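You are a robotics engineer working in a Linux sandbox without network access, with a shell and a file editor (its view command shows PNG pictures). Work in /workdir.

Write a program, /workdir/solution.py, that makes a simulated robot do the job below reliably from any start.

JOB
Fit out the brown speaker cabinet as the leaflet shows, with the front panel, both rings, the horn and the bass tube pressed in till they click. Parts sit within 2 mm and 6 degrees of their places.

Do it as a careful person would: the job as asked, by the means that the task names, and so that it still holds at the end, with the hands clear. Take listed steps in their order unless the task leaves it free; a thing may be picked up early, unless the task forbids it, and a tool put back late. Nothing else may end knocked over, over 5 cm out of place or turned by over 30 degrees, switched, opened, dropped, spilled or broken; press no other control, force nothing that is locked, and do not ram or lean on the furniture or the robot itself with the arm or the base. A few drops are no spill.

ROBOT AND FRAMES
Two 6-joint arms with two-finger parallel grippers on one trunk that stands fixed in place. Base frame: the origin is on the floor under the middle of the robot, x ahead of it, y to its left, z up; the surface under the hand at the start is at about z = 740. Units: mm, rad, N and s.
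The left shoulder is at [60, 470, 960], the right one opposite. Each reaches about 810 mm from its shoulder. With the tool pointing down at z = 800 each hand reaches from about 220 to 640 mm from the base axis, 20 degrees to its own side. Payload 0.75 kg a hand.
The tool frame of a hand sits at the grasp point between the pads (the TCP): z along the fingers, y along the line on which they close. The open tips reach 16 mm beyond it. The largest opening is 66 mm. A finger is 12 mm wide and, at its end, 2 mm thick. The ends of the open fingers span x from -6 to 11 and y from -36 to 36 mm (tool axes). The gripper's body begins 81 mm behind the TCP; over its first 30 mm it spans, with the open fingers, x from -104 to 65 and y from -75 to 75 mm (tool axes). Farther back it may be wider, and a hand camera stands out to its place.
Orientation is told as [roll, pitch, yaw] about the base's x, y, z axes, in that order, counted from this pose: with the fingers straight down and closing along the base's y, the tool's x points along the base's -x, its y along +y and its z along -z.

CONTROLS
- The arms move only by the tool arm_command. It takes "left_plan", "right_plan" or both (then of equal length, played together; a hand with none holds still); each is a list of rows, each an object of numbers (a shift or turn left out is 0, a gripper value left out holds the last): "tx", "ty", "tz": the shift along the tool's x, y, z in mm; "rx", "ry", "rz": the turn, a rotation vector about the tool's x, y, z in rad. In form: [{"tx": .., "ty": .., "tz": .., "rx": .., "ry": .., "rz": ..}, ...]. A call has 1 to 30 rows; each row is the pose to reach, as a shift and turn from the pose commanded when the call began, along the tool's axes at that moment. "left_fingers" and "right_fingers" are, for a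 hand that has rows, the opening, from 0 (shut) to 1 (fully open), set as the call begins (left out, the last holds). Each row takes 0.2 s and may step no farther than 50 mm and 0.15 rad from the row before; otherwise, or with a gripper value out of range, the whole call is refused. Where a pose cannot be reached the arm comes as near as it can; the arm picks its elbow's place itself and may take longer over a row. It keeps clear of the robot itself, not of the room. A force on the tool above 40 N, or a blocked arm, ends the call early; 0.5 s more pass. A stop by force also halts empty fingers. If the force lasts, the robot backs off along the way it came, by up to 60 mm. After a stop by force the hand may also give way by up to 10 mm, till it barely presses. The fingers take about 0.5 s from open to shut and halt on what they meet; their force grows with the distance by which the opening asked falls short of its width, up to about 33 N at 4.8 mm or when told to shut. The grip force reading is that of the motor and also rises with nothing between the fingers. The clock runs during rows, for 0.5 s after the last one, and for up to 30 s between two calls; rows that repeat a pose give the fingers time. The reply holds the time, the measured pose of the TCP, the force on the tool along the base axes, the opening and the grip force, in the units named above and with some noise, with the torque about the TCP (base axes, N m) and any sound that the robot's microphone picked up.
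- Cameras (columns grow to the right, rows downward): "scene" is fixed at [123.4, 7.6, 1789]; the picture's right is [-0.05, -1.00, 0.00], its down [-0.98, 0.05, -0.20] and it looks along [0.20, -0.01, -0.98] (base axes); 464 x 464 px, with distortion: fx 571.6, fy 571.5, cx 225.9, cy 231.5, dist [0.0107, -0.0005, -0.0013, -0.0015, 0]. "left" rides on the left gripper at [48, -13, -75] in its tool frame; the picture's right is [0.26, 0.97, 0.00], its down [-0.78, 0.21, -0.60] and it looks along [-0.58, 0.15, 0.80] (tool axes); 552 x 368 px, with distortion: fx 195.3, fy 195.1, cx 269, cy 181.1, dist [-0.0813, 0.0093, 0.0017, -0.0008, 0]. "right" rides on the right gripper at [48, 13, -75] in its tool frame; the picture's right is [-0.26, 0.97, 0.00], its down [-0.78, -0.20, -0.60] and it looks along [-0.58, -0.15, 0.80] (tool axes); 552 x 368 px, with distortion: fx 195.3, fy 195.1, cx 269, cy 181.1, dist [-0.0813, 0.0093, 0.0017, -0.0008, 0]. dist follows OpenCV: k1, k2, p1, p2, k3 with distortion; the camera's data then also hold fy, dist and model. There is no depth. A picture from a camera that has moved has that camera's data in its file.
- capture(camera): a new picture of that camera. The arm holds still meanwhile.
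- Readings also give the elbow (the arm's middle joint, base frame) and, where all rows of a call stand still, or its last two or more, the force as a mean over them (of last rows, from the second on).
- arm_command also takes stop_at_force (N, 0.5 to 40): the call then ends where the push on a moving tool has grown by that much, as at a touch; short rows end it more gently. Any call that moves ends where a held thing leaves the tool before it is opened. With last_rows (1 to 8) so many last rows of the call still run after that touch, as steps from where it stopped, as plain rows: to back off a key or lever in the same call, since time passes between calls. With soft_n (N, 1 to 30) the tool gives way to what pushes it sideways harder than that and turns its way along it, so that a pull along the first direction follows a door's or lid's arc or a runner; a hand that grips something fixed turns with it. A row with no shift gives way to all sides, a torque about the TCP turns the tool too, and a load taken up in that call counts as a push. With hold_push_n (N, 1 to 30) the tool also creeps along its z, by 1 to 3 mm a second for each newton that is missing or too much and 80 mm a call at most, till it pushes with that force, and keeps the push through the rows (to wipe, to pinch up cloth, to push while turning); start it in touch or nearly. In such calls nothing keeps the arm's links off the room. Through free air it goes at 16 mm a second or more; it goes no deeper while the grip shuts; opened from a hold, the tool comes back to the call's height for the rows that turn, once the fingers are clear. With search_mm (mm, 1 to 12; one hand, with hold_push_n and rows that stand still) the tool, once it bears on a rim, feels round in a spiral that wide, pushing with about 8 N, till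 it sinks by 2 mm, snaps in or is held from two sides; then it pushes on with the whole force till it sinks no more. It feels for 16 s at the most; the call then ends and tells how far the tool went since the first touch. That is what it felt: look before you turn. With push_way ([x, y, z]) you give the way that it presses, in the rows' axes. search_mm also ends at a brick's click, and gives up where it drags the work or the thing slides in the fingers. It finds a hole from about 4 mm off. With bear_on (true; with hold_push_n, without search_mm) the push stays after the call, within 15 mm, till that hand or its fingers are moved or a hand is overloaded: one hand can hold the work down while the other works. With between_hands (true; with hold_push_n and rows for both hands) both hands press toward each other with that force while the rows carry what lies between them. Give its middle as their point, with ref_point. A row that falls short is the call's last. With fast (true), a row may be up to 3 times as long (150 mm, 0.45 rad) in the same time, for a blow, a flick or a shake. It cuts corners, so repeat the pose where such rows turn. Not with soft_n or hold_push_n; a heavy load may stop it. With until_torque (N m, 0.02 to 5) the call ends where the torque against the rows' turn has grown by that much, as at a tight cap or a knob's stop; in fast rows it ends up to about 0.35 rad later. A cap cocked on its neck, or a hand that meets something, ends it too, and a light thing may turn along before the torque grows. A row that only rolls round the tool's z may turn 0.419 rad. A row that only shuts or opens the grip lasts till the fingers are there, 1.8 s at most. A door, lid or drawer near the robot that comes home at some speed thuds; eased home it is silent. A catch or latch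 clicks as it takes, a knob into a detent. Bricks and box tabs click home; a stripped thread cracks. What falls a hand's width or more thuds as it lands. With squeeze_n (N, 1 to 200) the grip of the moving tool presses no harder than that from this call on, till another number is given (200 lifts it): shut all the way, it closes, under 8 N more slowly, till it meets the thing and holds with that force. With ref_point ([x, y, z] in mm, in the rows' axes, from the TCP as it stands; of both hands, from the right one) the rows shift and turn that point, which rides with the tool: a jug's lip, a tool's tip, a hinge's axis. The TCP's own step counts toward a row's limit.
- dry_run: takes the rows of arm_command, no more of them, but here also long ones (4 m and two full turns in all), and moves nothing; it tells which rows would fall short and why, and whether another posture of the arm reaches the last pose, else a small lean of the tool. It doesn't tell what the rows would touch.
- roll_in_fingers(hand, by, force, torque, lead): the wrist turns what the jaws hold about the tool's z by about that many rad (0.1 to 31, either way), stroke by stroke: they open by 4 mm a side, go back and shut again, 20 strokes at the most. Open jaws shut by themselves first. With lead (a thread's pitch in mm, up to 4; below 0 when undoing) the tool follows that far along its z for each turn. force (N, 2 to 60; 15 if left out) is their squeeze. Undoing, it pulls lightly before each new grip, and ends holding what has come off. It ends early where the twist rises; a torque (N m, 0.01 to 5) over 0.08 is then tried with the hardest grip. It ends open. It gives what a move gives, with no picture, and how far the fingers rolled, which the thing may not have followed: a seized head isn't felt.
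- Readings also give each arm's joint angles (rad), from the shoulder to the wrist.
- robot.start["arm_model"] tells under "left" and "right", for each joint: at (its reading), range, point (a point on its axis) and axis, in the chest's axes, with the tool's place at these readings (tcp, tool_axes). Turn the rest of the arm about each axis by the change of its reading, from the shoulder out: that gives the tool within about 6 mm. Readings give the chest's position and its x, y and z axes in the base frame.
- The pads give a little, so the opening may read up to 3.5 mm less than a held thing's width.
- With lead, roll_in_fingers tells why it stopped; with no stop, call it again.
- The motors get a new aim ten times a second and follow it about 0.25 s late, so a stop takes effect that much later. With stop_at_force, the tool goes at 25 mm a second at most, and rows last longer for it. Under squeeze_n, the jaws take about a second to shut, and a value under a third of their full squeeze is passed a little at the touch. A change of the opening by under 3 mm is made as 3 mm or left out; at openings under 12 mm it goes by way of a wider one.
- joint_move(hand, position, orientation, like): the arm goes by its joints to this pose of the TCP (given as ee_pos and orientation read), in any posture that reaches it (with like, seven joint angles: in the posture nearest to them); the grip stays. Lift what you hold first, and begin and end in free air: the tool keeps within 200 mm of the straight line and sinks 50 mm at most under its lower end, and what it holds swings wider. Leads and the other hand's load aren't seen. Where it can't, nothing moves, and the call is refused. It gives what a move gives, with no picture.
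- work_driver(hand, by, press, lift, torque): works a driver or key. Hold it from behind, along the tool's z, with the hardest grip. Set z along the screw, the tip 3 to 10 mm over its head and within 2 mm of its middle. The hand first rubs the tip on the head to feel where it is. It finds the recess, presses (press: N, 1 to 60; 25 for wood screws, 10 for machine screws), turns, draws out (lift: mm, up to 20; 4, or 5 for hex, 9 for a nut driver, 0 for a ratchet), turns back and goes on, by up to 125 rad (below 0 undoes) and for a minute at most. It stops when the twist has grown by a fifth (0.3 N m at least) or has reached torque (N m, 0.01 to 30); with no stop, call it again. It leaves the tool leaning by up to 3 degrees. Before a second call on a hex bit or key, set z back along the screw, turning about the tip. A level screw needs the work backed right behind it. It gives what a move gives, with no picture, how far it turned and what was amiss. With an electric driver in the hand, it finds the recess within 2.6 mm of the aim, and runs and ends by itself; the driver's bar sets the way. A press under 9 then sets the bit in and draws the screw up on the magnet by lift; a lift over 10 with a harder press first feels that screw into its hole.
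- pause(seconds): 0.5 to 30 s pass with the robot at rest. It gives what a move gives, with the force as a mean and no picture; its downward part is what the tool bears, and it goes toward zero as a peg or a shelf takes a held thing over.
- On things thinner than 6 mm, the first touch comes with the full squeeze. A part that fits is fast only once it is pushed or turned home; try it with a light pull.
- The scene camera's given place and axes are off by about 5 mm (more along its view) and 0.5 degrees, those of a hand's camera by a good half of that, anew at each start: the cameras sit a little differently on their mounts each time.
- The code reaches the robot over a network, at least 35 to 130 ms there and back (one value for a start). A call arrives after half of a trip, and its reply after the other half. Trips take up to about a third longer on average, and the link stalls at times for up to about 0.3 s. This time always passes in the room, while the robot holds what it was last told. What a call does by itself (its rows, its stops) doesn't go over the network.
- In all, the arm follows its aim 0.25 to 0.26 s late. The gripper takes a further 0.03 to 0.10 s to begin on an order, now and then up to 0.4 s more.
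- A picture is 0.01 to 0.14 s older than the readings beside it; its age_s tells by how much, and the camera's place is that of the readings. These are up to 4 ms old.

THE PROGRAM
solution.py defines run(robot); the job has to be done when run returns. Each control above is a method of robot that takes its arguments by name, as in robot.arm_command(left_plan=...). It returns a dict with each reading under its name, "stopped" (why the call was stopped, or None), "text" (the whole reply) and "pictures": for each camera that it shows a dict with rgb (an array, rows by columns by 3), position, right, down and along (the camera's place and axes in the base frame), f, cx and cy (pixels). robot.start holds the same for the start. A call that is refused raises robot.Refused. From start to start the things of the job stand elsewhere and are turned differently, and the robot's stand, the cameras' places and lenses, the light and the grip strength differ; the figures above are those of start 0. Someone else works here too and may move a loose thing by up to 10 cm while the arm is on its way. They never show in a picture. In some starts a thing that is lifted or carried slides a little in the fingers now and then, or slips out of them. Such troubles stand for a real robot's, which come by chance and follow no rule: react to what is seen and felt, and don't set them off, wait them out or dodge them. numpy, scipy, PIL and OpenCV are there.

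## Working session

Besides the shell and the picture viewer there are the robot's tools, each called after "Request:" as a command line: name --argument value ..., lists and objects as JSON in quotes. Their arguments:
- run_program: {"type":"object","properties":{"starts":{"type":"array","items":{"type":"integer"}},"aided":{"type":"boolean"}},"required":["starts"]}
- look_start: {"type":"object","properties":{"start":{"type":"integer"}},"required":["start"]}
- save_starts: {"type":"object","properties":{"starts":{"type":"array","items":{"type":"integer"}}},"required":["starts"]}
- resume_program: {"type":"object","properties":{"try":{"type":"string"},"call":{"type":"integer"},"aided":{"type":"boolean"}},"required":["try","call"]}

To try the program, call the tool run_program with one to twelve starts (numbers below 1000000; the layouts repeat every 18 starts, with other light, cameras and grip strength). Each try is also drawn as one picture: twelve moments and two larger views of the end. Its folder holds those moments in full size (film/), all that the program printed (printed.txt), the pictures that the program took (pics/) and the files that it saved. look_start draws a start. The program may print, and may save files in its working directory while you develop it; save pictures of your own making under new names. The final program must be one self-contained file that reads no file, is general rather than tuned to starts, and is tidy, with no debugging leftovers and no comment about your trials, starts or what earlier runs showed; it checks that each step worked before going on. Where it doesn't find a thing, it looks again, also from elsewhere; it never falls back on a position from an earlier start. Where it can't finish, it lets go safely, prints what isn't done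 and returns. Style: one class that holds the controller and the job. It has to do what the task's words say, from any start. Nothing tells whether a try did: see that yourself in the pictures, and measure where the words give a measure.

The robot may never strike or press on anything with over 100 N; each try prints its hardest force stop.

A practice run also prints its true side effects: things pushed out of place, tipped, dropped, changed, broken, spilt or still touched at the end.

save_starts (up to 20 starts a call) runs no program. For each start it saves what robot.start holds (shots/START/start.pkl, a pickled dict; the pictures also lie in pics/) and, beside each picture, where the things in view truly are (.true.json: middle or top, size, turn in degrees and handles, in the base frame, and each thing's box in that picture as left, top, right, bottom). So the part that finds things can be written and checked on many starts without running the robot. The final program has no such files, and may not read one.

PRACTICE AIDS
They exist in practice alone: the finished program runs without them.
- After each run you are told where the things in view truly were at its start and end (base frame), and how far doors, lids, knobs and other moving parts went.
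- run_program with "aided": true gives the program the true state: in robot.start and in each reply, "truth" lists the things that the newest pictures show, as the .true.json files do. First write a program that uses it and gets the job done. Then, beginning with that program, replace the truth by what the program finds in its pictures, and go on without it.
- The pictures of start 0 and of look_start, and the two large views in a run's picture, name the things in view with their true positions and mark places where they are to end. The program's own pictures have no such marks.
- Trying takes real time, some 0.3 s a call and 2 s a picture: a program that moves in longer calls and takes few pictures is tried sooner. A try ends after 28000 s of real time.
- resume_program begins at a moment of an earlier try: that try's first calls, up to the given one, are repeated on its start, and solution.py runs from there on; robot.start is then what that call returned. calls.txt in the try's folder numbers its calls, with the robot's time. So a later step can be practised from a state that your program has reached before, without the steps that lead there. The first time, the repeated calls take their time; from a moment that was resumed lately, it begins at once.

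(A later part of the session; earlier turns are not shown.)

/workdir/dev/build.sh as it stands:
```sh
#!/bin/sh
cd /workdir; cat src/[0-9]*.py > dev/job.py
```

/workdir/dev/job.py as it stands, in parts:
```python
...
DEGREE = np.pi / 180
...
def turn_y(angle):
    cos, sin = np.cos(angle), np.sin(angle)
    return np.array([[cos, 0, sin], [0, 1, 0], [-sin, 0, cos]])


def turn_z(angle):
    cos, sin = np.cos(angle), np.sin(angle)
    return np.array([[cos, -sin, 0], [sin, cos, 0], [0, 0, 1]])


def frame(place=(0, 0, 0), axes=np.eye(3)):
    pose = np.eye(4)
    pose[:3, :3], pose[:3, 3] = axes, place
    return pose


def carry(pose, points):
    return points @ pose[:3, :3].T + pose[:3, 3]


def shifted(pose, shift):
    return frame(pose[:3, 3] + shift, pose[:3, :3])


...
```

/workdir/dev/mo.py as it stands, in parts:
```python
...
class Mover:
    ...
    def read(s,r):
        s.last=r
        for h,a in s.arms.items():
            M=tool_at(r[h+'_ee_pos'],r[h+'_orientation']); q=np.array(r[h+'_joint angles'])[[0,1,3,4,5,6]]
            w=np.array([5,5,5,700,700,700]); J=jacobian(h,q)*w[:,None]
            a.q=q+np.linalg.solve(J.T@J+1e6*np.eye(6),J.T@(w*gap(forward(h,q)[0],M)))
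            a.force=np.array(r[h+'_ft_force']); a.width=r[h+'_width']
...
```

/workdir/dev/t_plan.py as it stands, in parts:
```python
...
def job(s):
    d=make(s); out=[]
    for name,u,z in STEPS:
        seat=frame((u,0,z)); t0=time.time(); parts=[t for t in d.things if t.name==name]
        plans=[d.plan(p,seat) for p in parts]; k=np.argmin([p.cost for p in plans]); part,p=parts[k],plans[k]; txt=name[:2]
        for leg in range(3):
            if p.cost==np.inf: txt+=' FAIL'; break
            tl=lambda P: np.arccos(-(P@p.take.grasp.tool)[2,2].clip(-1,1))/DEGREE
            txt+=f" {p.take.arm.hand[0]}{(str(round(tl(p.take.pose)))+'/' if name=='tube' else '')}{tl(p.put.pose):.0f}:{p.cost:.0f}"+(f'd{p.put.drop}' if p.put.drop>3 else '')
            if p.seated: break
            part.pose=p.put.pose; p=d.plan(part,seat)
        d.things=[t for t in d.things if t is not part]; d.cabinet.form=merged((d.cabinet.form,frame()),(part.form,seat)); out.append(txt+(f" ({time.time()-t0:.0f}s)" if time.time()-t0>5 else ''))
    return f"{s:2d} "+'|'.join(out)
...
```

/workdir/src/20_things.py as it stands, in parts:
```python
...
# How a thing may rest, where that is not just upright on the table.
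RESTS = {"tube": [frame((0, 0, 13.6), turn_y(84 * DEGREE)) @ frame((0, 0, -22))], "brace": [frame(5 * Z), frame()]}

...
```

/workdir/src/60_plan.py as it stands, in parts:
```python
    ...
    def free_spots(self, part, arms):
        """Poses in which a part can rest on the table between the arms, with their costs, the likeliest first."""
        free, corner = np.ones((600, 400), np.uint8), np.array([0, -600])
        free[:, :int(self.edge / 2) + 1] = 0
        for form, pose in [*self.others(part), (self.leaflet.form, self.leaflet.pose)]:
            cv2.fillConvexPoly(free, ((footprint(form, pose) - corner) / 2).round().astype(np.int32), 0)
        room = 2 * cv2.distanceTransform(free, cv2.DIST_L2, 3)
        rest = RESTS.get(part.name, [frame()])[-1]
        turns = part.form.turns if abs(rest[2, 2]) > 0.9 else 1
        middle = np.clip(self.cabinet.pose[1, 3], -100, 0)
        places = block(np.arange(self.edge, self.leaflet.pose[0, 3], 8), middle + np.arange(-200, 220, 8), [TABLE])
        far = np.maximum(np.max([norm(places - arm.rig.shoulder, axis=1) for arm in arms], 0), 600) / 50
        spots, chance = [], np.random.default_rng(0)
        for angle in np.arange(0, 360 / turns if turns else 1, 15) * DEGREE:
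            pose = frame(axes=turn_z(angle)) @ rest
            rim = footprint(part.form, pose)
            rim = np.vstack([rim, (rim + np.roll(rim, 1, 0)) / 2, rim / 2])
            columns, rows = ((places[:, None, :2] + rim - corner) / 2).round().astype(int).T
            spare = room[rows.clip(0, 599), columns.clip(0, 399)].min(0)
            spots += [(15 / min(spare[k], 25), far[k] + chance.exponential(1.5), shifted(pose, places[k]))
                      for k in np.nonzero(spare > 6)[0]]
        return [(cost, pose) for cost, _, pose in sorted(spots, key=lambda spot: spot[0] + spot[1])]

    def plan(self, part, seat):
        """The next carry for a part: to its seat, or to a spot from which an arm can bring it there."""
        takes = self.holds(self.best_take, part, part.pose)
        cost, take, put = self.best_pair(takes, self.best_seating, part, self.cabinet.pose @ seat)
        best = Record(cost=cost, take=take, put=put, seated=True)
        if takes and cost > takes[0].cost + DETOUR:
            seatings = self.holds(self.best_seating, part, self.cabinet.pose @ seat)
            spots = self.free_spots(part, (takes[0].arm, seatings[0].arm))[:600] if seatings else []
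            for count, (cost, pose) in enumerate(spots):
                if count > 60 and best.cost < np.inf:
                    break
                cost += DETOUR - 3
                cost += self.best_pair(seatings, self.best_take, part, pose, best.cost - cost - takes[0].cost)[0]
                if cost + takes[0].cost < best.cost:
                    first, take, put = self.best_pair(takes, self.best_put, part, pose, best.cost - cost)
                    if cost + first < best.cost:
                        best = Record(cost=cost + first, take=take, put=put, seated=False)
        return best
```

```bash
cd /workdir; python - <<'E'
s=open('src/20_things.py').read()
s=s.replace('''RESTS = {"tube": [frame((0, 0, 13.6), turn_y(84 * DEGREE)) @ frame((0, 0, -22))], "brace": [frame(5 * Z), frame()]}''','''RESTS = {"tube": [frame((0, 0, 13.6), turn_y(84 * DEGREE)) @ frame((0, 0, -22)), frame()],
         "brace": [frame(5 * Z), frame()]}''')
open('src/20_things.py','w').write(s)
s=open('src/60_plan.py').read()
a=s.index("        rest = RESTS.get("); b=s.index("        middle = np.clip")
s=s[:a]+s[b:]
s=s.replace('''        for angle in np.arange(0, 360 / turns if turns else 1, 15) * DEGREE:
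            pose = frame(axes=turn_z(angle)) @ rest
            rim''','''        for rest, angle in product(RESTS.get(part.name, [frame()]), np.arange(0, 360, 15) * DEGREE):
            pose = frame(axes=turn_z(angle)) @ rest
            if carry(pose, part.form.corners)[:, 2].min() > 2:
                continue
            rim''')
s=s.replace("shifted(pose, places[k]))\n","pose, places[k], rest)\n")
s=s.replace("return [(cost, pose) for cost, _, pose in sorted(spots, key=lambda spot: spot[0] + spot[1])]","spots = sorted(spots, key=lambda spot: spot[0] + spot[1])[:600]\n        return [(cost, shifted(pose, place), rest) for cost, _, pose, place, rest in spots]")
s=s.replace("seatings[0].arm))[:600] if","seatings[0].arm)) if").replace("for count, (cost, pose) in","for count, (cost, pose, rest) in")
s=s.replace("take=take, put=put, seated=True)","take=take, put=put, rest=None)").replace("take=take, put=put, seated=False)","take=take, put=put, rest=rest)")
open('src/60_plan.py','w').write(s)
E
sh dev/build.sh; cd dev; sed -i 's/if p.seated: break/if p.rest is None: break/; s/-145$/-132/' t_plan.py; export OMP_NUM_THREADS=1; time python t_plan.py
```

```text
 0 br l0:2|br l6:3|fo l12:9d7|bo l0:2|pa r6:3|tw r6:4|wo r0:3|wo r18:6d4|ho l6:2|ri l0:2|ri l12:3|tu l50/34:12d5 (6s)
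 1 br r24:5|br l18:13 r0:2|fo l6:13 r0:7d4|bo l0:8 r0:2|pa r0:2|tw FAIL|wo r0:3|wo r0:3|ho r12:3|ri r0:2|ri r6:2|tu l37/50:16 r0/0:4
 2 br l6:2|br l24:6|fo l0:16 r12:9d7|bo l12:5|pa r6:3|tw r0:3|wo r0:3|wo r6:4|ho l18:4|ri l12:3|ri r12:3|tu l42/42:15 r0/0:4 (5s)
 3 br l6:2|br l6:14 r18:3|fo l29:15d11|bo l6:4|pa r6:3|tw r6:5|wo r6:4|wo r18:6d4|ho l12:3|ri l6:2|ri l24:5|tu l42/42:12d5 (7s)
 4 br r29:7|br l18:14 r6:2|fo l0:14 r0:7d4|bo r0:2|pa r0:2|tw r0:3|wo r0:3|wo r0:4|ho r18:5|ri r0:2|ri r0:3|tu l42/42:14d7 (6s)
 5 br l29:7|br l18:14 r29:6|fo l6:30 r38:22d15|bo l6:12 r12:5|pa r12:5|tw r18:6d4|wo r6:4|wo r24:7d4|ho l38:10|ri r12:4|ri l6:12 r24:6|tu l44/42:12d5
 6 br l12:10 r6:2|br l18:14 r6:2|fo l0:16 r12:9d7|bo l6:10 r0:3|pa r0:10|tw r0:3|wo r0:3|wo r6:4|ho FAIL|ri r0:2|ri r18:5|tu l15/15:19 r50/34:12d5 (7s)
 7 br l18:3|br l12:15 r18:3|fo l6:22 r29:15d11|bo FAIL|pa r0:5|tw r24:8d4|wo r0:3|wo r18:6d4|ho l24:5|ri l18:4|ri r18:5|tu l50/34:11d5
 8 br l18:10 r6:2|br l29:15 r0:2|fo l0:14 r0:7d4|bo l0:9 r6:3|pa r0:9|tw r0:3|wo r0:3|wo r18:6d4|ho r12:7|ri r0:2|ri r6:3|tu l44/42:14d5
 9 br l24:10 r0:2|br l29:15 r6:2|fo l0:15 r0:8d4|bo r0:3|pa r0:2|tw r0:3|wo r0:3|wo r6:4|ho r24:6|ri r0:2|ri r12:3|tu l37/50:14d5
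10 br l24:4|br l6:8 r0:2|fo l0:14 r0:7d4|bo l6:9 r0:2|pa r0:3|tw r0:3|wo r0:3|wo r45:18 r6:4|ho r24:7|ri r6:2|ri r12:3|tu l37/50:15 r0/0:4
11 br r24:5|br l12:9 r0:2|fo l6:13 r0:7d4|bo r0:3|pa r0:2|tw r18:6d4|wo r0:3|wo r0:3|ho r12:4|ri r0:2|ri r0:2|tu l34/50:15 r0/0:4
12 br l34:8|br l34:15 r12:3|fo l6:21 r29:14d11|bo l24:13 r0:3|pa r0:3|tw r18:6d4|wo r0:3|wo r12:5d4|ho l45:13|ri r0:3|ri r29:11|tu r34/50:13d5
13 br l18:3|br l12:10 r12:3|fo l0:21 r24:14d11|bo FAIL|pa r6:3|tw r6:4|wo r0:3|wo r18:6d4|ho l29:6|ri l18:4|ri r12:6|tu l44/42:14d5
14 br l18:3|br r29:7|fo l0:16 r12:9d7|bo l0:10 r12:4|pa r6:5|tw r6:4|wo r0:3|wo r0:4|ho l29:6|ri r6:2|ri r0:3|tu l23/66:17 r0/0:4
15 br l18:4|br r29:8|fo l0:13 r0:7d4|bo l29:12 r6:3|pa r0:2|tw r18:6d4|wo r0:3|wo r0:3|ho r24:5|ri r0:2|ri r0:3|tu FAIL (7s)
16 br l18:4|br l6:12 r24:4|fo l6:27 r34:20d15|bo l0:10 r6:3|pa r6:3|tw r12:5d4|wo r0:4|wo r24:7d4|ho l29:6|ri r12:3|ri l6:11 r18:5|tu l34/50:13d5
17 br l18:3|br l29:6|fo l0:15 r0:8d4|bo l0:10 r6:4|pa r0:2|tw r0:3|wo r0:3|wo r0:4|ho l24:5|ri r0:2|ri r6:3|tu l42/42:14 r0/0:4
real	2m17.226s
user	4m25.015s
sys	0m0.314s
```

```bash
cd /workdir; wc -l src/*.py dev/*.py; cat dev/build.sh; cat src/00* 2>/dev/null; cat src/10_geometry.py
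```

```text
   315 src/10_geometry.py
    36 src/15_hand.py
   150 src/20_things.py
    58 src/25_grasps.py
   256 src/30_vision.py
    73 src/35_calibration.py
   193 src/40_motion.py
   183 src/50_sight.py
    94 src/60_plan.py
    66 dev/dbg.py
    66 dev/fit0.py
  1358 dev/job.py
    92 dev/lib0.py
    48 dev/meas.py
    86 dev/mo.py
    58 dev/pfit.py
    16 dev/plot.py
    58 dev/sfm.py
    27 dev/t_plan.py
    20 dev/t_search.py
    10 dev/t_show.py
    18 dev/t_why.py
    49 dev/tour.py
    24 dev/vis0.py
  3354 total
#!/bin/sh
cd /workdir; cat src/[0-9]*.py > dev/job.py
"""Fit out the slim speaker cabinet as its leaflet shows.

Every thing is known by its shape.  The cameras find it by laying that shape's
edges and colours over the picture, and the cabinet and the fingertips serve as
the marks against which the arms are calibrated.  A part goes to its place in
one carry where an arm can do that, else by way of a free spot on the table.
Lengths are in mm and angles in rad; a pose is a 4 x 4 matrix.
"""
from functools import cache
from itertools import product
from types import SimpleNamespace as Record

import cv2
import numpy as np
from numpy.linalg import inv, norm
from scipy.optimize import least_squares
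from scipy.spatial import ConvexHull
from scipy.spatial.transform import Rotation

# ---------------------------------------------------------------- poses

X, Y, Z = np.eye(3)
DEGREE = np.pi / 180
TABLE = 740.0
CLUTTER = 40.0
AMPLE = 25.0
WORKPLACE = (220, 720), (-540, 420)


def unit(vector):
    return vector / norm(vector, axis=-1, keepdims=True)


def turn(vector):
    return Rotation.from_rotvec(vector).as_matrix()


def turn_vector(axes):
    return Rotation.from_matrix(axes).as_rotvec()


def turn_y(angle):
    cos, sin = np.cos(angle), np.sin(angle)
    return np.array([[cos, 0, sin], [0, 1, 0], [-sin, 0, cos]])


def turn_z(angle):
    cos, sin = np.cos(angle), np.sin(angle)
    return np.array([[cos, -sin, 0], [sin, cos, 0], [0, 0, 1]])


def frame(place=(0, 0, 0), axes=np.eye(3)):
    pose = np.eye(4)
    pose[:3, :3], pose[:3, 3] = axes, place
    return pose


def carry(pose, points):
    return points @ pose[:3, :3].T + pose[:3, 3]


def shifted(pose, shift):
    return frame(pose[:3, 3] + shift, pose[:3, :3])


def nudged(pose, step):
    """The pose after a step: a shift, and a turn about its own origin."""
    return frame(pose[:3, 3] + step[:3], turn(step[3:]) @ pose[:3, :3])


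def step_between(first, second):
    return np.r_[second[:3, 3] - first[:3, 3], turn_vector(second[:3, :3] @ first[:3, :3].T)]


def heading(pose):
    return np.arctan2(pose[1, 0], pose[0, 0])


def levelled(pose, rest=np.eye(4)):
    """The nearest pose in which a thing that rests so is on the table."""
    base = pose @ inv(rest)
    return frame([*base[:2, 3], TABLE], turn_z(heading(base))) @ rest


def around(pose, reach):
    return [(middle - reach, middle + reach) for middle in pose[:2, 3]]


def spread(shifts, degrees, axes=np.eye(3)):
    """How far a pose may be off: six steps of one standard deviation, as columns."""
    return np.kron(np.eye(2), axes) * np.r_[shifts, np.multiply(degrees, DEGREE)]


# ---------------------------------------------------------------- the arms

LINK, ELBOW_OFFSET, WRIST_TO_TCP, WRIST_REACH = 300.0, 59.55, 199.75, 594.0
JOINT_LOW = np.array([-2.9, -1.7, 0.58, -2.6, 0.25, -2.95])
JOINT_HIGH = np.array([2.9, 1.18, 2.9, 2.6, 2.1, 2.95])
JOINT_PLAY = np.array([5, 11, 8, 2, 2, 4]) * 1e-3
JOINT_STIFFNESS = np.array([280, 275, 250, 80, 90, 50]) * 1e3
STRAIGHT_DOWN = np.diag([-1.0, 1, -1])
FULL_OPENING = 66.0
STAND_CORNER = np.array([165, 0, 950])

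# What calibration finds, and how large it may be: the offsets of all joints but the first, the camera's seat,
# the shoulder's height, and the place and heading of the cabinet that serves as the mark.
RIG_ERRORS = np.r_[np.multiply([0.5, 0.5, 2.2, 2.2, 2.2], DEGREE), 4, 4, 4, [0.3 * DEGREE] * 3, 1.5, 20, 20, 4 * DEGREE]


def make_rig(hand, errors=0 * RIG_ERRORS):
    """An arm's geometry, with its errors given as shares of their usual sizes."""
    side, errors = 1 if hand == "right" else -1, errors * RIG_ERRORS
    axes = [[-0.256 * side, -0.776, -0.577], [0.967, -0.205 * side, -0.153 * side], [0, -0.597, 0.802]]
    mount = frame([48, 13 * side, -75], Rotation.from_matrix(axes).as_matrix())
    return Record(mirror=np.array([side, 1, 1, side, 1, side]), offsets=np.r_[0, errors[:5]],
                  mount=nudged(mount, errors[5:11]), shoulder=np.array([60, -470 * side, 960 + errors[11]]))


def chain(rig, joints):
    """The tool's pose at these joint readings, with a point and the axis of each joint."""
    swing, lift, bend, roll, pitch, spin = (joints + rig.offsets) * rig.mirror
    swung = turn_z(swing)
    elbow = rig.shoulder + swung @ turn_y(lift) @ [ELBOW_OFFSET, 0, LINK]
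    forearm = swung @ turn_y(lift + bend)
    wrist = elbow + LINK * forearm[:, 2]
    rolled = forearm @ turn_z(roll)
    tool = rolled @ turn_y(pitch) @ turn_z(spin)
    points = np.array([rig.shoulder, rig.shoulder, elbow, wrist, wrist, wrist])
    axes = np.array([Z, swung[:, 1], swung[:, 1], forearm[:, 2], rolled[:, 1], tool[:, 2]])
    return frame(wrist + WRIST_TO_TCP * tool[:, 2], tool), points, axes * rig.mirror[:, None]


def forward(rig, joints):
    return chain(rig, joints)[0]


def jacobian(rig, joints, point=(0, 0, 0)):
    """How a point that rides with the tool shifts and turns with each joint."""
    tool, points, axes = chain(rig, joints)
    return np.r_[np.cross(axes, carry(tool, np.array(point)) - points).T, axes.T]


def inverse(rig, tool):
    """The joint readings, elbow up, that bring the tool to a pose."""
    wrist = tool[:3, 3] - WRIST_TO_TCP * tool[:3, 2] - rig.shoulder
    upper, crook = np.hypot(LINK, ELBOW_OFFSET), np.arctan2(ELBOW_OFFSET, LINK)
    bend = np.arccos(np.clip((wrist @ wrist - upper**2 - LINK**2) / (2 * upper * LINK), -1, 1))
    swing = np.arctan2(wrist[1], wrist[0])
    lift = np.arctan2(norm(wrist[:2]), wrist[2])
    lift -= np.arctan2(LINK * np.sin(bend), upper + LINK * np.cos(bend))
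    rest = (turn_z(swing) @ turn_y(lift + bend)).T @ tool[:3, :3]
    roll, spin = np.arctan2(rest[1, 2], rest[0, 2]), np.arctan2(rest[2, 1], -rest[2, 0])
    pitch = np.arccos(np.clip(rest[2, 2], -1, 1))
    return np.array([swing, lift - crook, bend + crook, roll, pitch, spin]) * rig.mirror - rig.offsets


def joint_margin(rig, joints):
    """How far the joints stay from the ends of their travel."""
    return np.minimum(joints * rig.mirror - JOINT_LOW, JOINT_HIGH - joints * rig.mirror).min()


def drawn_in(rig, tool, by):
    """The pose moved toward the shoulder by so much, and farther if it is out of reach."""
    wrist = tool[:3, 3] - WRIST_TO_TCP * tool[:3, 2] - rig.shoulder
    out = norm(wrist[:2])
    by = max(min(by, out - 250), out - np.sqrt(max(WRIST_REACH**2 - wrist[2] ** 2, 1)), 0)
    return shifted(tool, -by * unit(wrist * [1, 1, 0]))


def eased(step, pace):
    """Shares of a step, one for each row, that start and stop softly."""
    count = int(1.5 * max(norm(step[:3]) / pace, norm(step[3:]) / 0.12) + 1.9)
    share = np.arange(1, count + 1) / count
    return share**2 * (3 - 2 * share)


def straight_path(rig, start, goal, pace=30):
    step = step_between(start, goal)
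    return [inverse(rig, nudged(start, share * step)) for share in eased(step, pace)]


def joint_path(rig, start, goal, pace=38):
    first, last = inverse(rig, start), inverse(rig, goal)
    step = np.r_[goal[:3, 3] - start[:3, 3], np.abs(last - first).max(), 0, 0]
    return [first + share * (last - first) for share in eased(step, pace)]


# ---------------------------------------------------------------- shapes


def block(x, y, z):
    return np.array(list(product(x, y, z)), float)


def round_points(radius, z, middle=(0, 0), count=24):
    angles = np.arange(count) * 2 * np.pi / count
    return np.c_[radius * np.cos(angles), radius * np.sin(angles), np.full(count, z)] + [*middle, 0]


def drum(radius, z, middle=(0, 0)):
    return np.vstack([round_points(radius, height, middle) for height in z])


def cone(radii, z):
    return np.vstack([round_points(radius, height) for radius, height in zip(radii, z)])


def collar(inner, outer, z):
    """A hollow drum, as a list of convex pieces."""
    rims = [round_points(radius, height, count=16) for radius in (inner * 1.02, outer) for height in z]
    return [np.vstack([rim[[k - 1, k]] for rim in rims]) for k in range(16)]


def line(start, end, pitch=2.0):
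    """An edge: rows of a point and the edge's direction there."""
    start, end = np.array(start, float), np.array(end, float)
    count = int(np.clip(norm(end - start) / pitch, 3, 50))
    points = start + (np.arange(count)[:, None] + 1) / (count + 1) * (end - start)
    return np.c_[points, np.tile(unit(end - start), (count, 1))]


def rectangle(x, y, z):
    return [line((x[0], v, z), (x[1], v, z)) for v in y] + [line((u, y[0], z), (u, y[1], z)) for u in x]


def uprights(x, y, z):
    return [line((u, v, z[0]), (u, v, z[1])) for u, v in product(x, y)]


def box_edges(x, y, z):
    return rectangle(x, y, z[1]) + rectangle(x, y, z[0]) + uprights(x, y, z)


def carry_edge(pose, edge):
    return np.c_[carry(pose, edge[:, :3]), edge[:, 3:] @ pose[:3, :3].T]


def spots(x, y, z, count):
    return block(np.linspace(*x, count[0]), np.linspace(*y, count[1]), [z])


def circle(radius, z, middle=(0, 0)):
    points = round_points(radius, z, middle, int(np.clip(3 * radius, 24, 64)))
    return np.c_[points, unit(np.cross(Z, points - [*middle, 0]))]


def rod(radius, z, middle=(0, 0)):
    """A round wall, whose outline depends on where it is seen from."""
    return block([middle[0]], [middle[1]], z), radius


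def shape(solids, edges=(), rods=(), paint=None, turns=1):
    """A thing's convex pieces, the edges that show on it, and spots of known colour.

    It looks the same at so many turns about its z axis; 0 stands for a round thing.
    """
    faces = [np.unique(ConvexHull(solid).equations.round(4), axis=0) for solid in solids]
    corners = np.vstack(solids)
    return Record(planes=np.vstack(faces), starts=np.cumsum([0] + [len(f) for f in faces[:-1]]),
                  corners=corners[ConvexHull(corners).vertices], edges=list(edges), rods=rods,
                  low=corners.min(0), high=corners.max(0), radius=norm(corners[:, :2], axis=1).max(),
                  size=norm(corners, axis=1).max(), paint=paint or {}, turns=turns, solids=solids)


def merged(*members):
    """One shape made of several, each given with its pose."""
    solids, edges, rods, paint = [], [], [], {}
    for form, pose in members:
        solids += [carry(pose, solid) for solid in form.solids]
        edges += [carry_edge(pose, edge) for edge in form.edges]
        rods += [(carry(pose, ends), radius) for ends, radius in form.rods]
        for colour, points in form.paint.items():
            paint[colour] = np.vstack([*paint.get(colour, []), carry(pose, points)])
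    return shape(solids, edges, rods, paint, members[0][0].turns)


def footprint(form, pose):
    return cv2.convexHull(carry(pose, form.corners)[:, :2].astype(np.float32))[:, 0]


def distance(form, points):
    """How far each point lies outside a shape, at the least."""
    heights = points @ form.planes[:, :3].T + form.planes[:, 3]
    return np.maximum.reduceat(heights, form.starts, axis=1).min(1)


def gap(form, pose, points):
    """The least distance from points to a shape, as far as it is less than ample."""
    local = carry(inv(pose), points)
    near = local[((local > form.low - AMPLE) & (local < form.high + AMPLE)).all(1)]
    return distance(form, near).min(initial=AMPLE) if len(near) else AMPLE


def hidden(form, eye, points, margin):
    """Which points have the shape, grown by the margin, between them and the eye."""
    slope = (points - eye) @ form.planes[:, :3].T + 1e-9
    crossing = (margin - form.planes[:, :3] @ eye - form.planes[:, 3]) / slope
    enter = np.maximum.reduceat(np.where(slope < 0, np.maximum(crossing, 0), 0), form.starts, axis=1)
    leave = np.minimum.reduceat(np.where(slope > 0, np.minimum(crossing, 1), 1), form.starts, axis=1)
    return (enter < leave).any(1)


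def outline(form, eye):
    """The shape's edge points for this eye, and the number of the edge that each is on."""
    edges = list(form.edges)
    for (start, end), radius in form.rods:
        across = np.cross(unit(end - start), eye - start)
        cos = min(radius / (norm(across) + 1e-9), 1)
        across = unit(across + 1e-9)
        for sin in (np.sqrt(1 - cos**2), -np.sqrt(1 - cos**2)):
            offset = radius * (cos * np.cross(across, unit(end - start)) + sin * across)
            edges.append(line(start + offset, end + offset, 1.2))
    return np.vstack(edges), np.repeat(np.arange(len(edges)), [len(edge) for edge in edges])
```

```bash
cd /workdir; cat src/15_hand.py src/20_things.py src/25_grasps.py
```

```text
# ---------------------------------------------------------------- the hand


@cache
def finger_shape(opening, hand):
    """Both fingers in the tool frame, with the edges that stand out in the hand's own camera."""
    sections = ((16, -2, 8.3, 0, 2.5), (-18, -14.5, 18.5, 0, 17), (-45, -24, 27, 2, 27),
                (-54, -25, 37, 2, 28), (-72, -26, 37, 2, 28))
    solids, edges = [], []
    for side in (1, -1):
        rims = [block((far, near), (inner, outer), [z]) for z, far, near, inner, outer in sections]
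        marks = [line((-2.06, 0.05, 16), (-24.03, 6.12, -45)), line((-1.6, 0.05, 16.15), (7.9, 0.05, 16.15), 1.2)]
        if (side > 0) == (hand == "right"):
            marks.append(line((8.22, 1.15, 16), (14.48, 17.13, -18), 1.5))
        else:
            marks.append(line((8.34, 0.05, 16), (18.12, 3.43, -18), 1.5))
        solids += [(np.vstack(rims[k:k + 2]) + Y * opening / 2) * [1, side, 1] for k in range(4)]
        edges += [(mark + np.r_[Y * opening / 2, 0, 0, 0]) * np.tile([1, side, 1], 2) for mark in marks]
    return shape(solids, edges)


@cache
def hand_points(opening):
    """Points all over the fingers, and points all over the gripper's body."""
    finger = []
    for z in (*np.arange(16, -20, -2.5), *np.arange(-22, -75, -6)):
        far, near, outer = (np.interp(-z, (-16, 18, 45, 54, 72), sizes) for sizes in
                            ((-3.5, -15, -24, -25, -26), (9, 19, 27, 37, 37), (2.5, 17, 27, 28, 28)))
        finger.append(block(np.linspace(far, near, 5), (opening / 2, opening / 2 + outer), [z]))
    parts = (((-35, 30), (-80, 80), (-81, -130)), ((30, 66), (-30, 30), (-74, -115)),
             ((-110, -35), (-30, 30), (-92, -150)), ((-42, 42), (-42, 42), (-130, -240)))
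    body = [block(*(np.linspace(*span, int(np.ptp(span) / 14) + 2) for span in part)) for part in parts]
    body = [points[((points == points.min(0)) | (points == points.max(0))).any(1)] for points in body]
    return np.vstack(finger + [points * [1, -1, 1] for points in finger]), np.vstack(body)


# ---------------------------------------------------------------- the things

# Brightness, redness and blueness against the table, and how much each varies.
COLOURS = {
    "brown": ((-0.45, 0.27, -0.14), (0.35, 0.1, 0.08)),
    "wood": ((-0.3, 0.18, -0.25), (0.5, 0.06, 0.08)),
    "black": ((-1.0, 0.01, -0.01), (0.36, 0.07, 0.09)),
    "grey": ((-0.53, 0, 0.05), (0.2, 0.05, 0.06)),
    "yellow": ((-0.03, 0.2, -0.8), (0.4, 0.08, 0.25)),
    "green": ((-0.35, -0.42, -0.3), (0.3, 0.16, 0.15)),
    "cream": ((0.27, 0.06, -0.23), (0.22, 0.05, 0.07)),
    "red": ((-0.7, 0.75, -0.02), (0.3, 0.22, 0.1)),
    "silver": ((0.15, 0.01, 0.02), (0.4, 0.05, 0.06)),
    "gold": ((0.1, 0.05, -0.12), (0.3, 0.06, 0.08)),
    "paper": ((0.23, 0.035, -0.01), (0.25, 0.05, 0.06)),
}

# The cabinet's x axis points to the end marked FOAM; a part's axes are the cabinet's when it is in its place.
RIM, PANEL_TOP = 62.0, 71.0
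SLOTS = (-66.0, 35.0)
HOLES = ((-86.0, 12.2), (-37.0, 22.4), (14.0, 13.4), (65.0, 22.4))
LEAFLET_LEAN, LEAFLET_WIDTH, LEAFLET_DEPTH = 16 * DEGREE, 420.0, 120.0


def cabinet_shape():
    solids = [block((-116, 116), (-38, 38), (0, 8.1)), block((-42.6, 12.9), (-22.6, 22.6), (0, 10))]
    edges = box_edges((-116, 116), (-38, 38), (0.6, RIM)) + rectangle((-110, 110), (-32, 32), RIM)
    edges += rectangle((-108, 108), (-30, 30), RIM - 2) + rectangle((64.7, 78.9), (-20, 20), 8.35)
    edges += rectangle((-103, 103), (-30, 30), 8.1) + rectangle((-42.6, 12.9), (-22.6, 22.6), 10)
    wall = ((6, 0), (6, RIM), (0, RIM), (-2, RIM - 2), (-2, 0))
    for side in (1, -1):
        solids.append(np.array([(u, side * (32 + out), z) for u in (-116, 116) for out, z in wall]))
        solids.append(np.array([(side * (110 + out), v, z) for v in (-38, 38) for out, z in wall]))
        solids.append(block((103 * side, 116 * side), (-31, 31), (0, 55.3)))
        edges.append(line((103 * side, -30, 55.3), (103 * side, 30, 55.3)))
        for slot, end in product(SLOTS, (1, -1)):
            rib = (slot + 3.4 * end, slot + 7.5 * end)
            solids.append(block(rib, (23.9 * side, 31 * side), (0, 52)))
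            edges += [line((u, 23.9 * side, 10), (u, 23.9 * side, 48), 4) for u in rib]
    paint = {"brown": spots((-110, 110), (-35, 35), RIM, (11, 2)), "wood": spots((-95, 55), (-14, 14), 10, (6, 3))}
    return shape(solids, edges, paint=paint)


def leaflet_shape():
    sheet = frame(axes=turn_y(LEAFLET_LEAN) @ [[0, 0, -1], [0, 1, 0], [1, 0, 0]])
    edges = rectangle((5, 306), (-210, 210), 0) + rectangle((30.4, 70.2), (-194.8, -73.6), 0)
    dark = np.array([(36, -90), (64, -90), (37, -142), (63, -142), (36, 30), (48, 0), (60, -35), (225, 125)])
    paint = {"yellow": block((44, 56), (-115, -168), [0]), "black": np.c_[dark, 0 * dark[:, 0]],
             "paper": block((22, 110, 195), (190, 60, -60, -190), [0])}
    return shape([carry(sheet, block((0, 306), (-210, 210), (-3, 0)))], [carry_edge(sheet, edge) for edge in edges],
                 paint={colour: carry(sheet, points) for colour, points in paint.items()})


def stand_shape():
    walls = [block((24 * side + 3.6 * end, 24 * side + 5.4 * end), (-24, 24), (0, 15.6))
             for side, end in product((1, -1), (1, -1))]
    edges = rectangle((-38, 38), (-24, 24), 4.5) + [line((x, -24, 15.5), (x, 24, 15.5)) for x in (-28, -20, 20, 28)]
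    return shape([block((-38, 38), (-24, 24), (0, 4.5)), *walls], edges + rectangle((-38, 38), (-24, 24), 0.6),
                 paint={"black": spots((-14, 14), (-18, 18), 4.5, (3, 4))}, turns=2)


def brace_shape():
    faces, ends = (-2.95, 2.95), (-29.2, 29.2)
    solids = [block(faces, (10 * side, 29.2 * side), (0, 46.8)) for side in (1, -1)]
    solids += [block(faces, ends, z) for z in ((0, 13.4), (33.4, 46.8))]
    holes = [carry_edge(frame((x, 0, 23.4), turn_y(np.pi / 2)), circle(11.2, 0)) for x in faces]
    paint = np.vstack([spots((0, 0), (-25, 25), 46.8, (1, 7)), block(faces, (-20, 20), (20, 40))])
    return shape(solids, box_edges(faces, ends, (0.2, 46.8)) + holes, paint={"wood": paint}, turns=2)


def foam_shape():
    size = (-18.5, 18.5), (-23.55, 23.55), (1.2, 34.7)
    paint = {"cream": spots((-14, 14), (-19, 19), 34.7, (3, 4))}
    return shape([block(*size)], box_edges(*size), paint=paint, turns=2)


def board_shape():
    capacitor, coil = frame((-14, 0, 7.25), turn(X * np.pi / 2)), (8, 0)
    solids = [block((-23.2, 23.2), (-18.2, 18.2), (0, 1)), drum(10.8, (0, 22), coil), drum(11.9, (20.5, 22), coil),
              carry(capacitor, drum(5.05, (-12.9, 12.9)))]
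    edges = rectangle((-23.2, 23.2), (-18.25, 18.25), 0.8) + [circle(11.86, 21.9, coil), circle(11.86, 2.3, coil)]
    edges += [carry_edge(capacitor, circle(5.05, end)) for end in (-12.9, 12.9)]
    rods = [rod(10.8, (4, 19), coil), (carry(capacitor, block([0], [0], (-12.9, 12.9))), 5.05)]
    paint = {"green": block((-20, -5, 8, 20), (-15.5, 15.5), [1]), "yellow": spots((-14, -14), (-9, 9), 12.3, (1, 4)),
             "black": round_points(6, 22, coil, 4)}
    return shape(solids, edges, rods, paint)


def panel_shape():
    size = (-107.45, 107.45), (-29.55, 29.55), (0, 15.65)
    edges = box_edges(*size) + [circle(radius, 15.65, (u, 0)) for u, radius in HOLES]
    return shape([block(*size)], edges, paint={"grey": block((-100, -68, -8, 14, 36, 92), (-23, 23), [15.65])})


def woofer_shape():
    solids = [drum(25.85, (23.4, 24.1)), *collar(21, 25.7, (23.4, 29)), drum(16.1, (0, 11.5)),
              cone((12, 21.5), (11.5, 23.4))]
    edges = [circle(18.55, 28.6), circle(25.9, 29.3), circle(25.85, 23.4), circle(6.75, 24.2), circle(16.15, 0.6)]
    paint = {"yellow": round_points(13, 26.5, count=10), "black": round_points(23, 29.3, count=10)}
    return shape(solids, edges, [rod(16.15, (0.6, 11.5))], paint, turns=0)


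def tweeter_shape():
    solids = [drum(15.8, (11.75, 17.5)), drum(12.6, (0, 11.75)), cone((7, 3), (17.5, 22.5))]
    edges = [circle(15.9, 17.5), circle(15.65, 11.75), circle(7.5, 17.5), circle(12.3, 0.6)]
    paint = {"black": round_points(12, 17.5, count=10), "gold": round_points(2.5, 22.5, count=3)}
    return shape(solids, edges, paint=paint, turns=0)


def ring_shape():
    edges = [circle(29.25, 10), circle(23.4, 10), circle(29.5, 0.6), circle(23.4, 6.8)]
    return shape(collar(23.4, 29.3, (6.8, 10)) + collar(26.5, 29.3, (0, 6.8)), edges,
                 paint={"silver": round_points(26.3, 10, count=12)}, turns=0)


def horn_shape():
    edges = [circle(19.33, 14), circle(19.33, 0.6), circle(9.3, 8.45), circle(14.95, 14)]
    return shape(collar(15, 19.3, (0, 14)) + collar(9.3, 15, (8, 8.4)), edges, [rod(19.33, (0.6, 14))],
                 {"red": round_points(16.5, 14, count=12)}, turns=0)


def tube_shape():
    solids = [drum(15.85, (36.3, 43.9)), drum(11.55, (2.9, 36.3)), cone((9.75, 11.55), (0, 2.9))]
    edges = [circle(15.85, 43.9), circle(15.85, 36.3), circle(9.75, 0), circle(11.55, 2.9)]
    paint = np.vstack([round_points(11.55, z, count=7) for z in (8, 19, 30)] + [round_points(12, 43.9, count=5)])
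    return shape(solids, edges, [rod(11.55, (2.9, 36.3)), rod(15.85, (36.3, 43.9))], {"black": paint}, turns=0)


FORMS = {"cabinet": cabinet_shape(), "leaflet": leaflet_shape(), "stand": stand_shape(), "brace": brace_shape(),
         "foam": foam_shape(), "board": board_shape(), "panel": panel_shape(), "woofer": woofer_shape(),
         "tweeter": tweeter_shape(), "ring": ring_shape(), "horn": horn_shape(), "tube": tube_shape()}


IN_STAND = [frame((x, 0, 5)) for x in (-24, 24)]
FORMS["rack"] = merged(*((FORMS["brace"], pose) for pose in IN_STAND), (FORMS["stand"], frame()))

# How a thing may rest, where that is not just upright on the table.
RESTS = {"tube": [frame((0, 0, 13.6), turn_y(84 * DEGREE)) @ frame((0, 0, -22)), frame()],
         "brace": [frame(5 * Z), frame()]}

# The leaflet's steps: which part goes where in the cabinet.
STEPS = (("brace", SLOTS[0], 8.1), ("brace", SLOTS[1], 8.1), ("foam", 71.5, 8.1), ("board", -15, 10),
         ("panel", 0, 55.3), ("tweeter", 14, 59.25), ("woofer", -37, 47.6), ("woofer", 65, 47.6),
         ("horn", 14, PANEL_TOP), ("ring", -37, PANEL_TOP), ("ring", 65, PANEL_TOP), ("tube", -86, 34.7))


def thing(name, pose=None):
    return Record(name=name, form=FORMS[name], pose=pose, rest=RESTS.get(name, [frame()])[0])


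# ---------------------------------------------------------------- grasps

FINGERTIP = np.array([3.0, 0, 16])
TILTS = [0] + [sign * tilt for tilt in (6, 12, 18, 24, 29, 34, 38, 42, 45) for sign in (1, -1)]
DETOUR = 7.0


def grasps(points, beyond, width, spins, tilts=TILTS, spare=(9, 7), squeeze=200, cost=0):
    """Ways to take a part, as poses of the tool in the part's frame.

    The pads meet it at a point, with the tips so far beyond that.  The tool is spun about the part's upright
    and tilted about the line on which the fingers close.  They open wider by the spares to take it and to let go.
    """
    taking, leaving = (min(width + extra, FULL_OPENING) for extra in spare)
    return [Record(tool=frame(point, turn_z(spin * DEGREE) @ turn_y(tilt * DEGREE) @ STRAIGHT_DOWN)
                   @ frame(beyond * Z - FINGERTIP), width=width, taking=taking, leaving=leaving, squeeze=squeeze,
                   cost=cost + 0.04 * norm(np.subtract(point, points[0])))
            for point, spin, tilt in product(points, spins, tilts)]


GRASPS = {
    "brace": grasps([(0, 0, 41), (0, 10, 41), (0, -10, 41)], 6, 6, [90], spare=(12, 9))
    + grasps([(0, 0, 43)], 4, 58.4, [0], cost=2),
    "foam": grasps([(0, 0, 32), (0, 10, 32), (0, -10, 32)], 4, 38, [90], spare=(10, 3), squeeze=6)
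    + grasps([(0, 0, 32)], 4, 48, [0], spare=(10, 3), squeeze=6),
    "board": grasps([(8, 0, 19)], 4, 23, range(0, 360, 30)),
    "panel": grasps([(0, 0, 12.5)], 4, 59, [0, 180], range(-24, 25, 6))
    + grasps([(-7, 0, 12)], 4, 18, [90, -90], range(-18, 19, 6), cost=3),
    "tweeter": grasps([(0, 0, 15)], 4, 31.6, [0]),
    "woofer": grasps([(0, 0, 26.5)], 4, 51.7, [0]),
    "horn": grasps([(0, 0, 9)], 5, 38.6, [0]),
    "ring": grasps([(0, 0, 7)], 4, 58.6, [0]),
    "tube": grasps([(0, 0, 40)], 5, 31.7, [0], [-84, -66, -58, -50, -42, -34, 0, 34, 42, 50, 58, 66, 84]),
}

# How far above its place a part may be let go.
DROPS = {"brace": (0, 16, 18), "tweeter": (0, 2, 4), "woofer": (0, 2, 4), "tube": (3, 5, 7), "foam": (0, 2, 4, 7, 11, 15)}

# The heights above its place at which a part is lined up anew before it goes on down.
HALTS = {"brace": (57, 46.5), "foam": (57, 4), "board": (55, 4), "panel": (9.5,), "tweeter": (14.5,),
         "woofer": (26,), "horn": (9,), "ring": (9,), "tube": (39,)}


def alike(form, pose):
    """All the poses in which a shape looks as it does in this one."""
    count = form.turns or 24
    return [pose @ frame(axes=turn_z(2 * np.pi * k / count)) for k in range(count)]


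def strain(rig, tool, rise):
    """How awkward it is for an arm to be at a pose and so far above it."""
    joints = inverse(rig, tool)
    margin = joint_margin(rig, joints)
    if margin > 0.02:
        margin = min(margin, joint_margin(rig, inverse(rig, shifted(tool, rise * Z))))
    return 4 * np.arccos(-tool[2, 2].clip(-1, 1)) ** 2 + 0.1 / margin + 0.05 * joints[5] ** 2 if margin > 0.02 else np.inf
```

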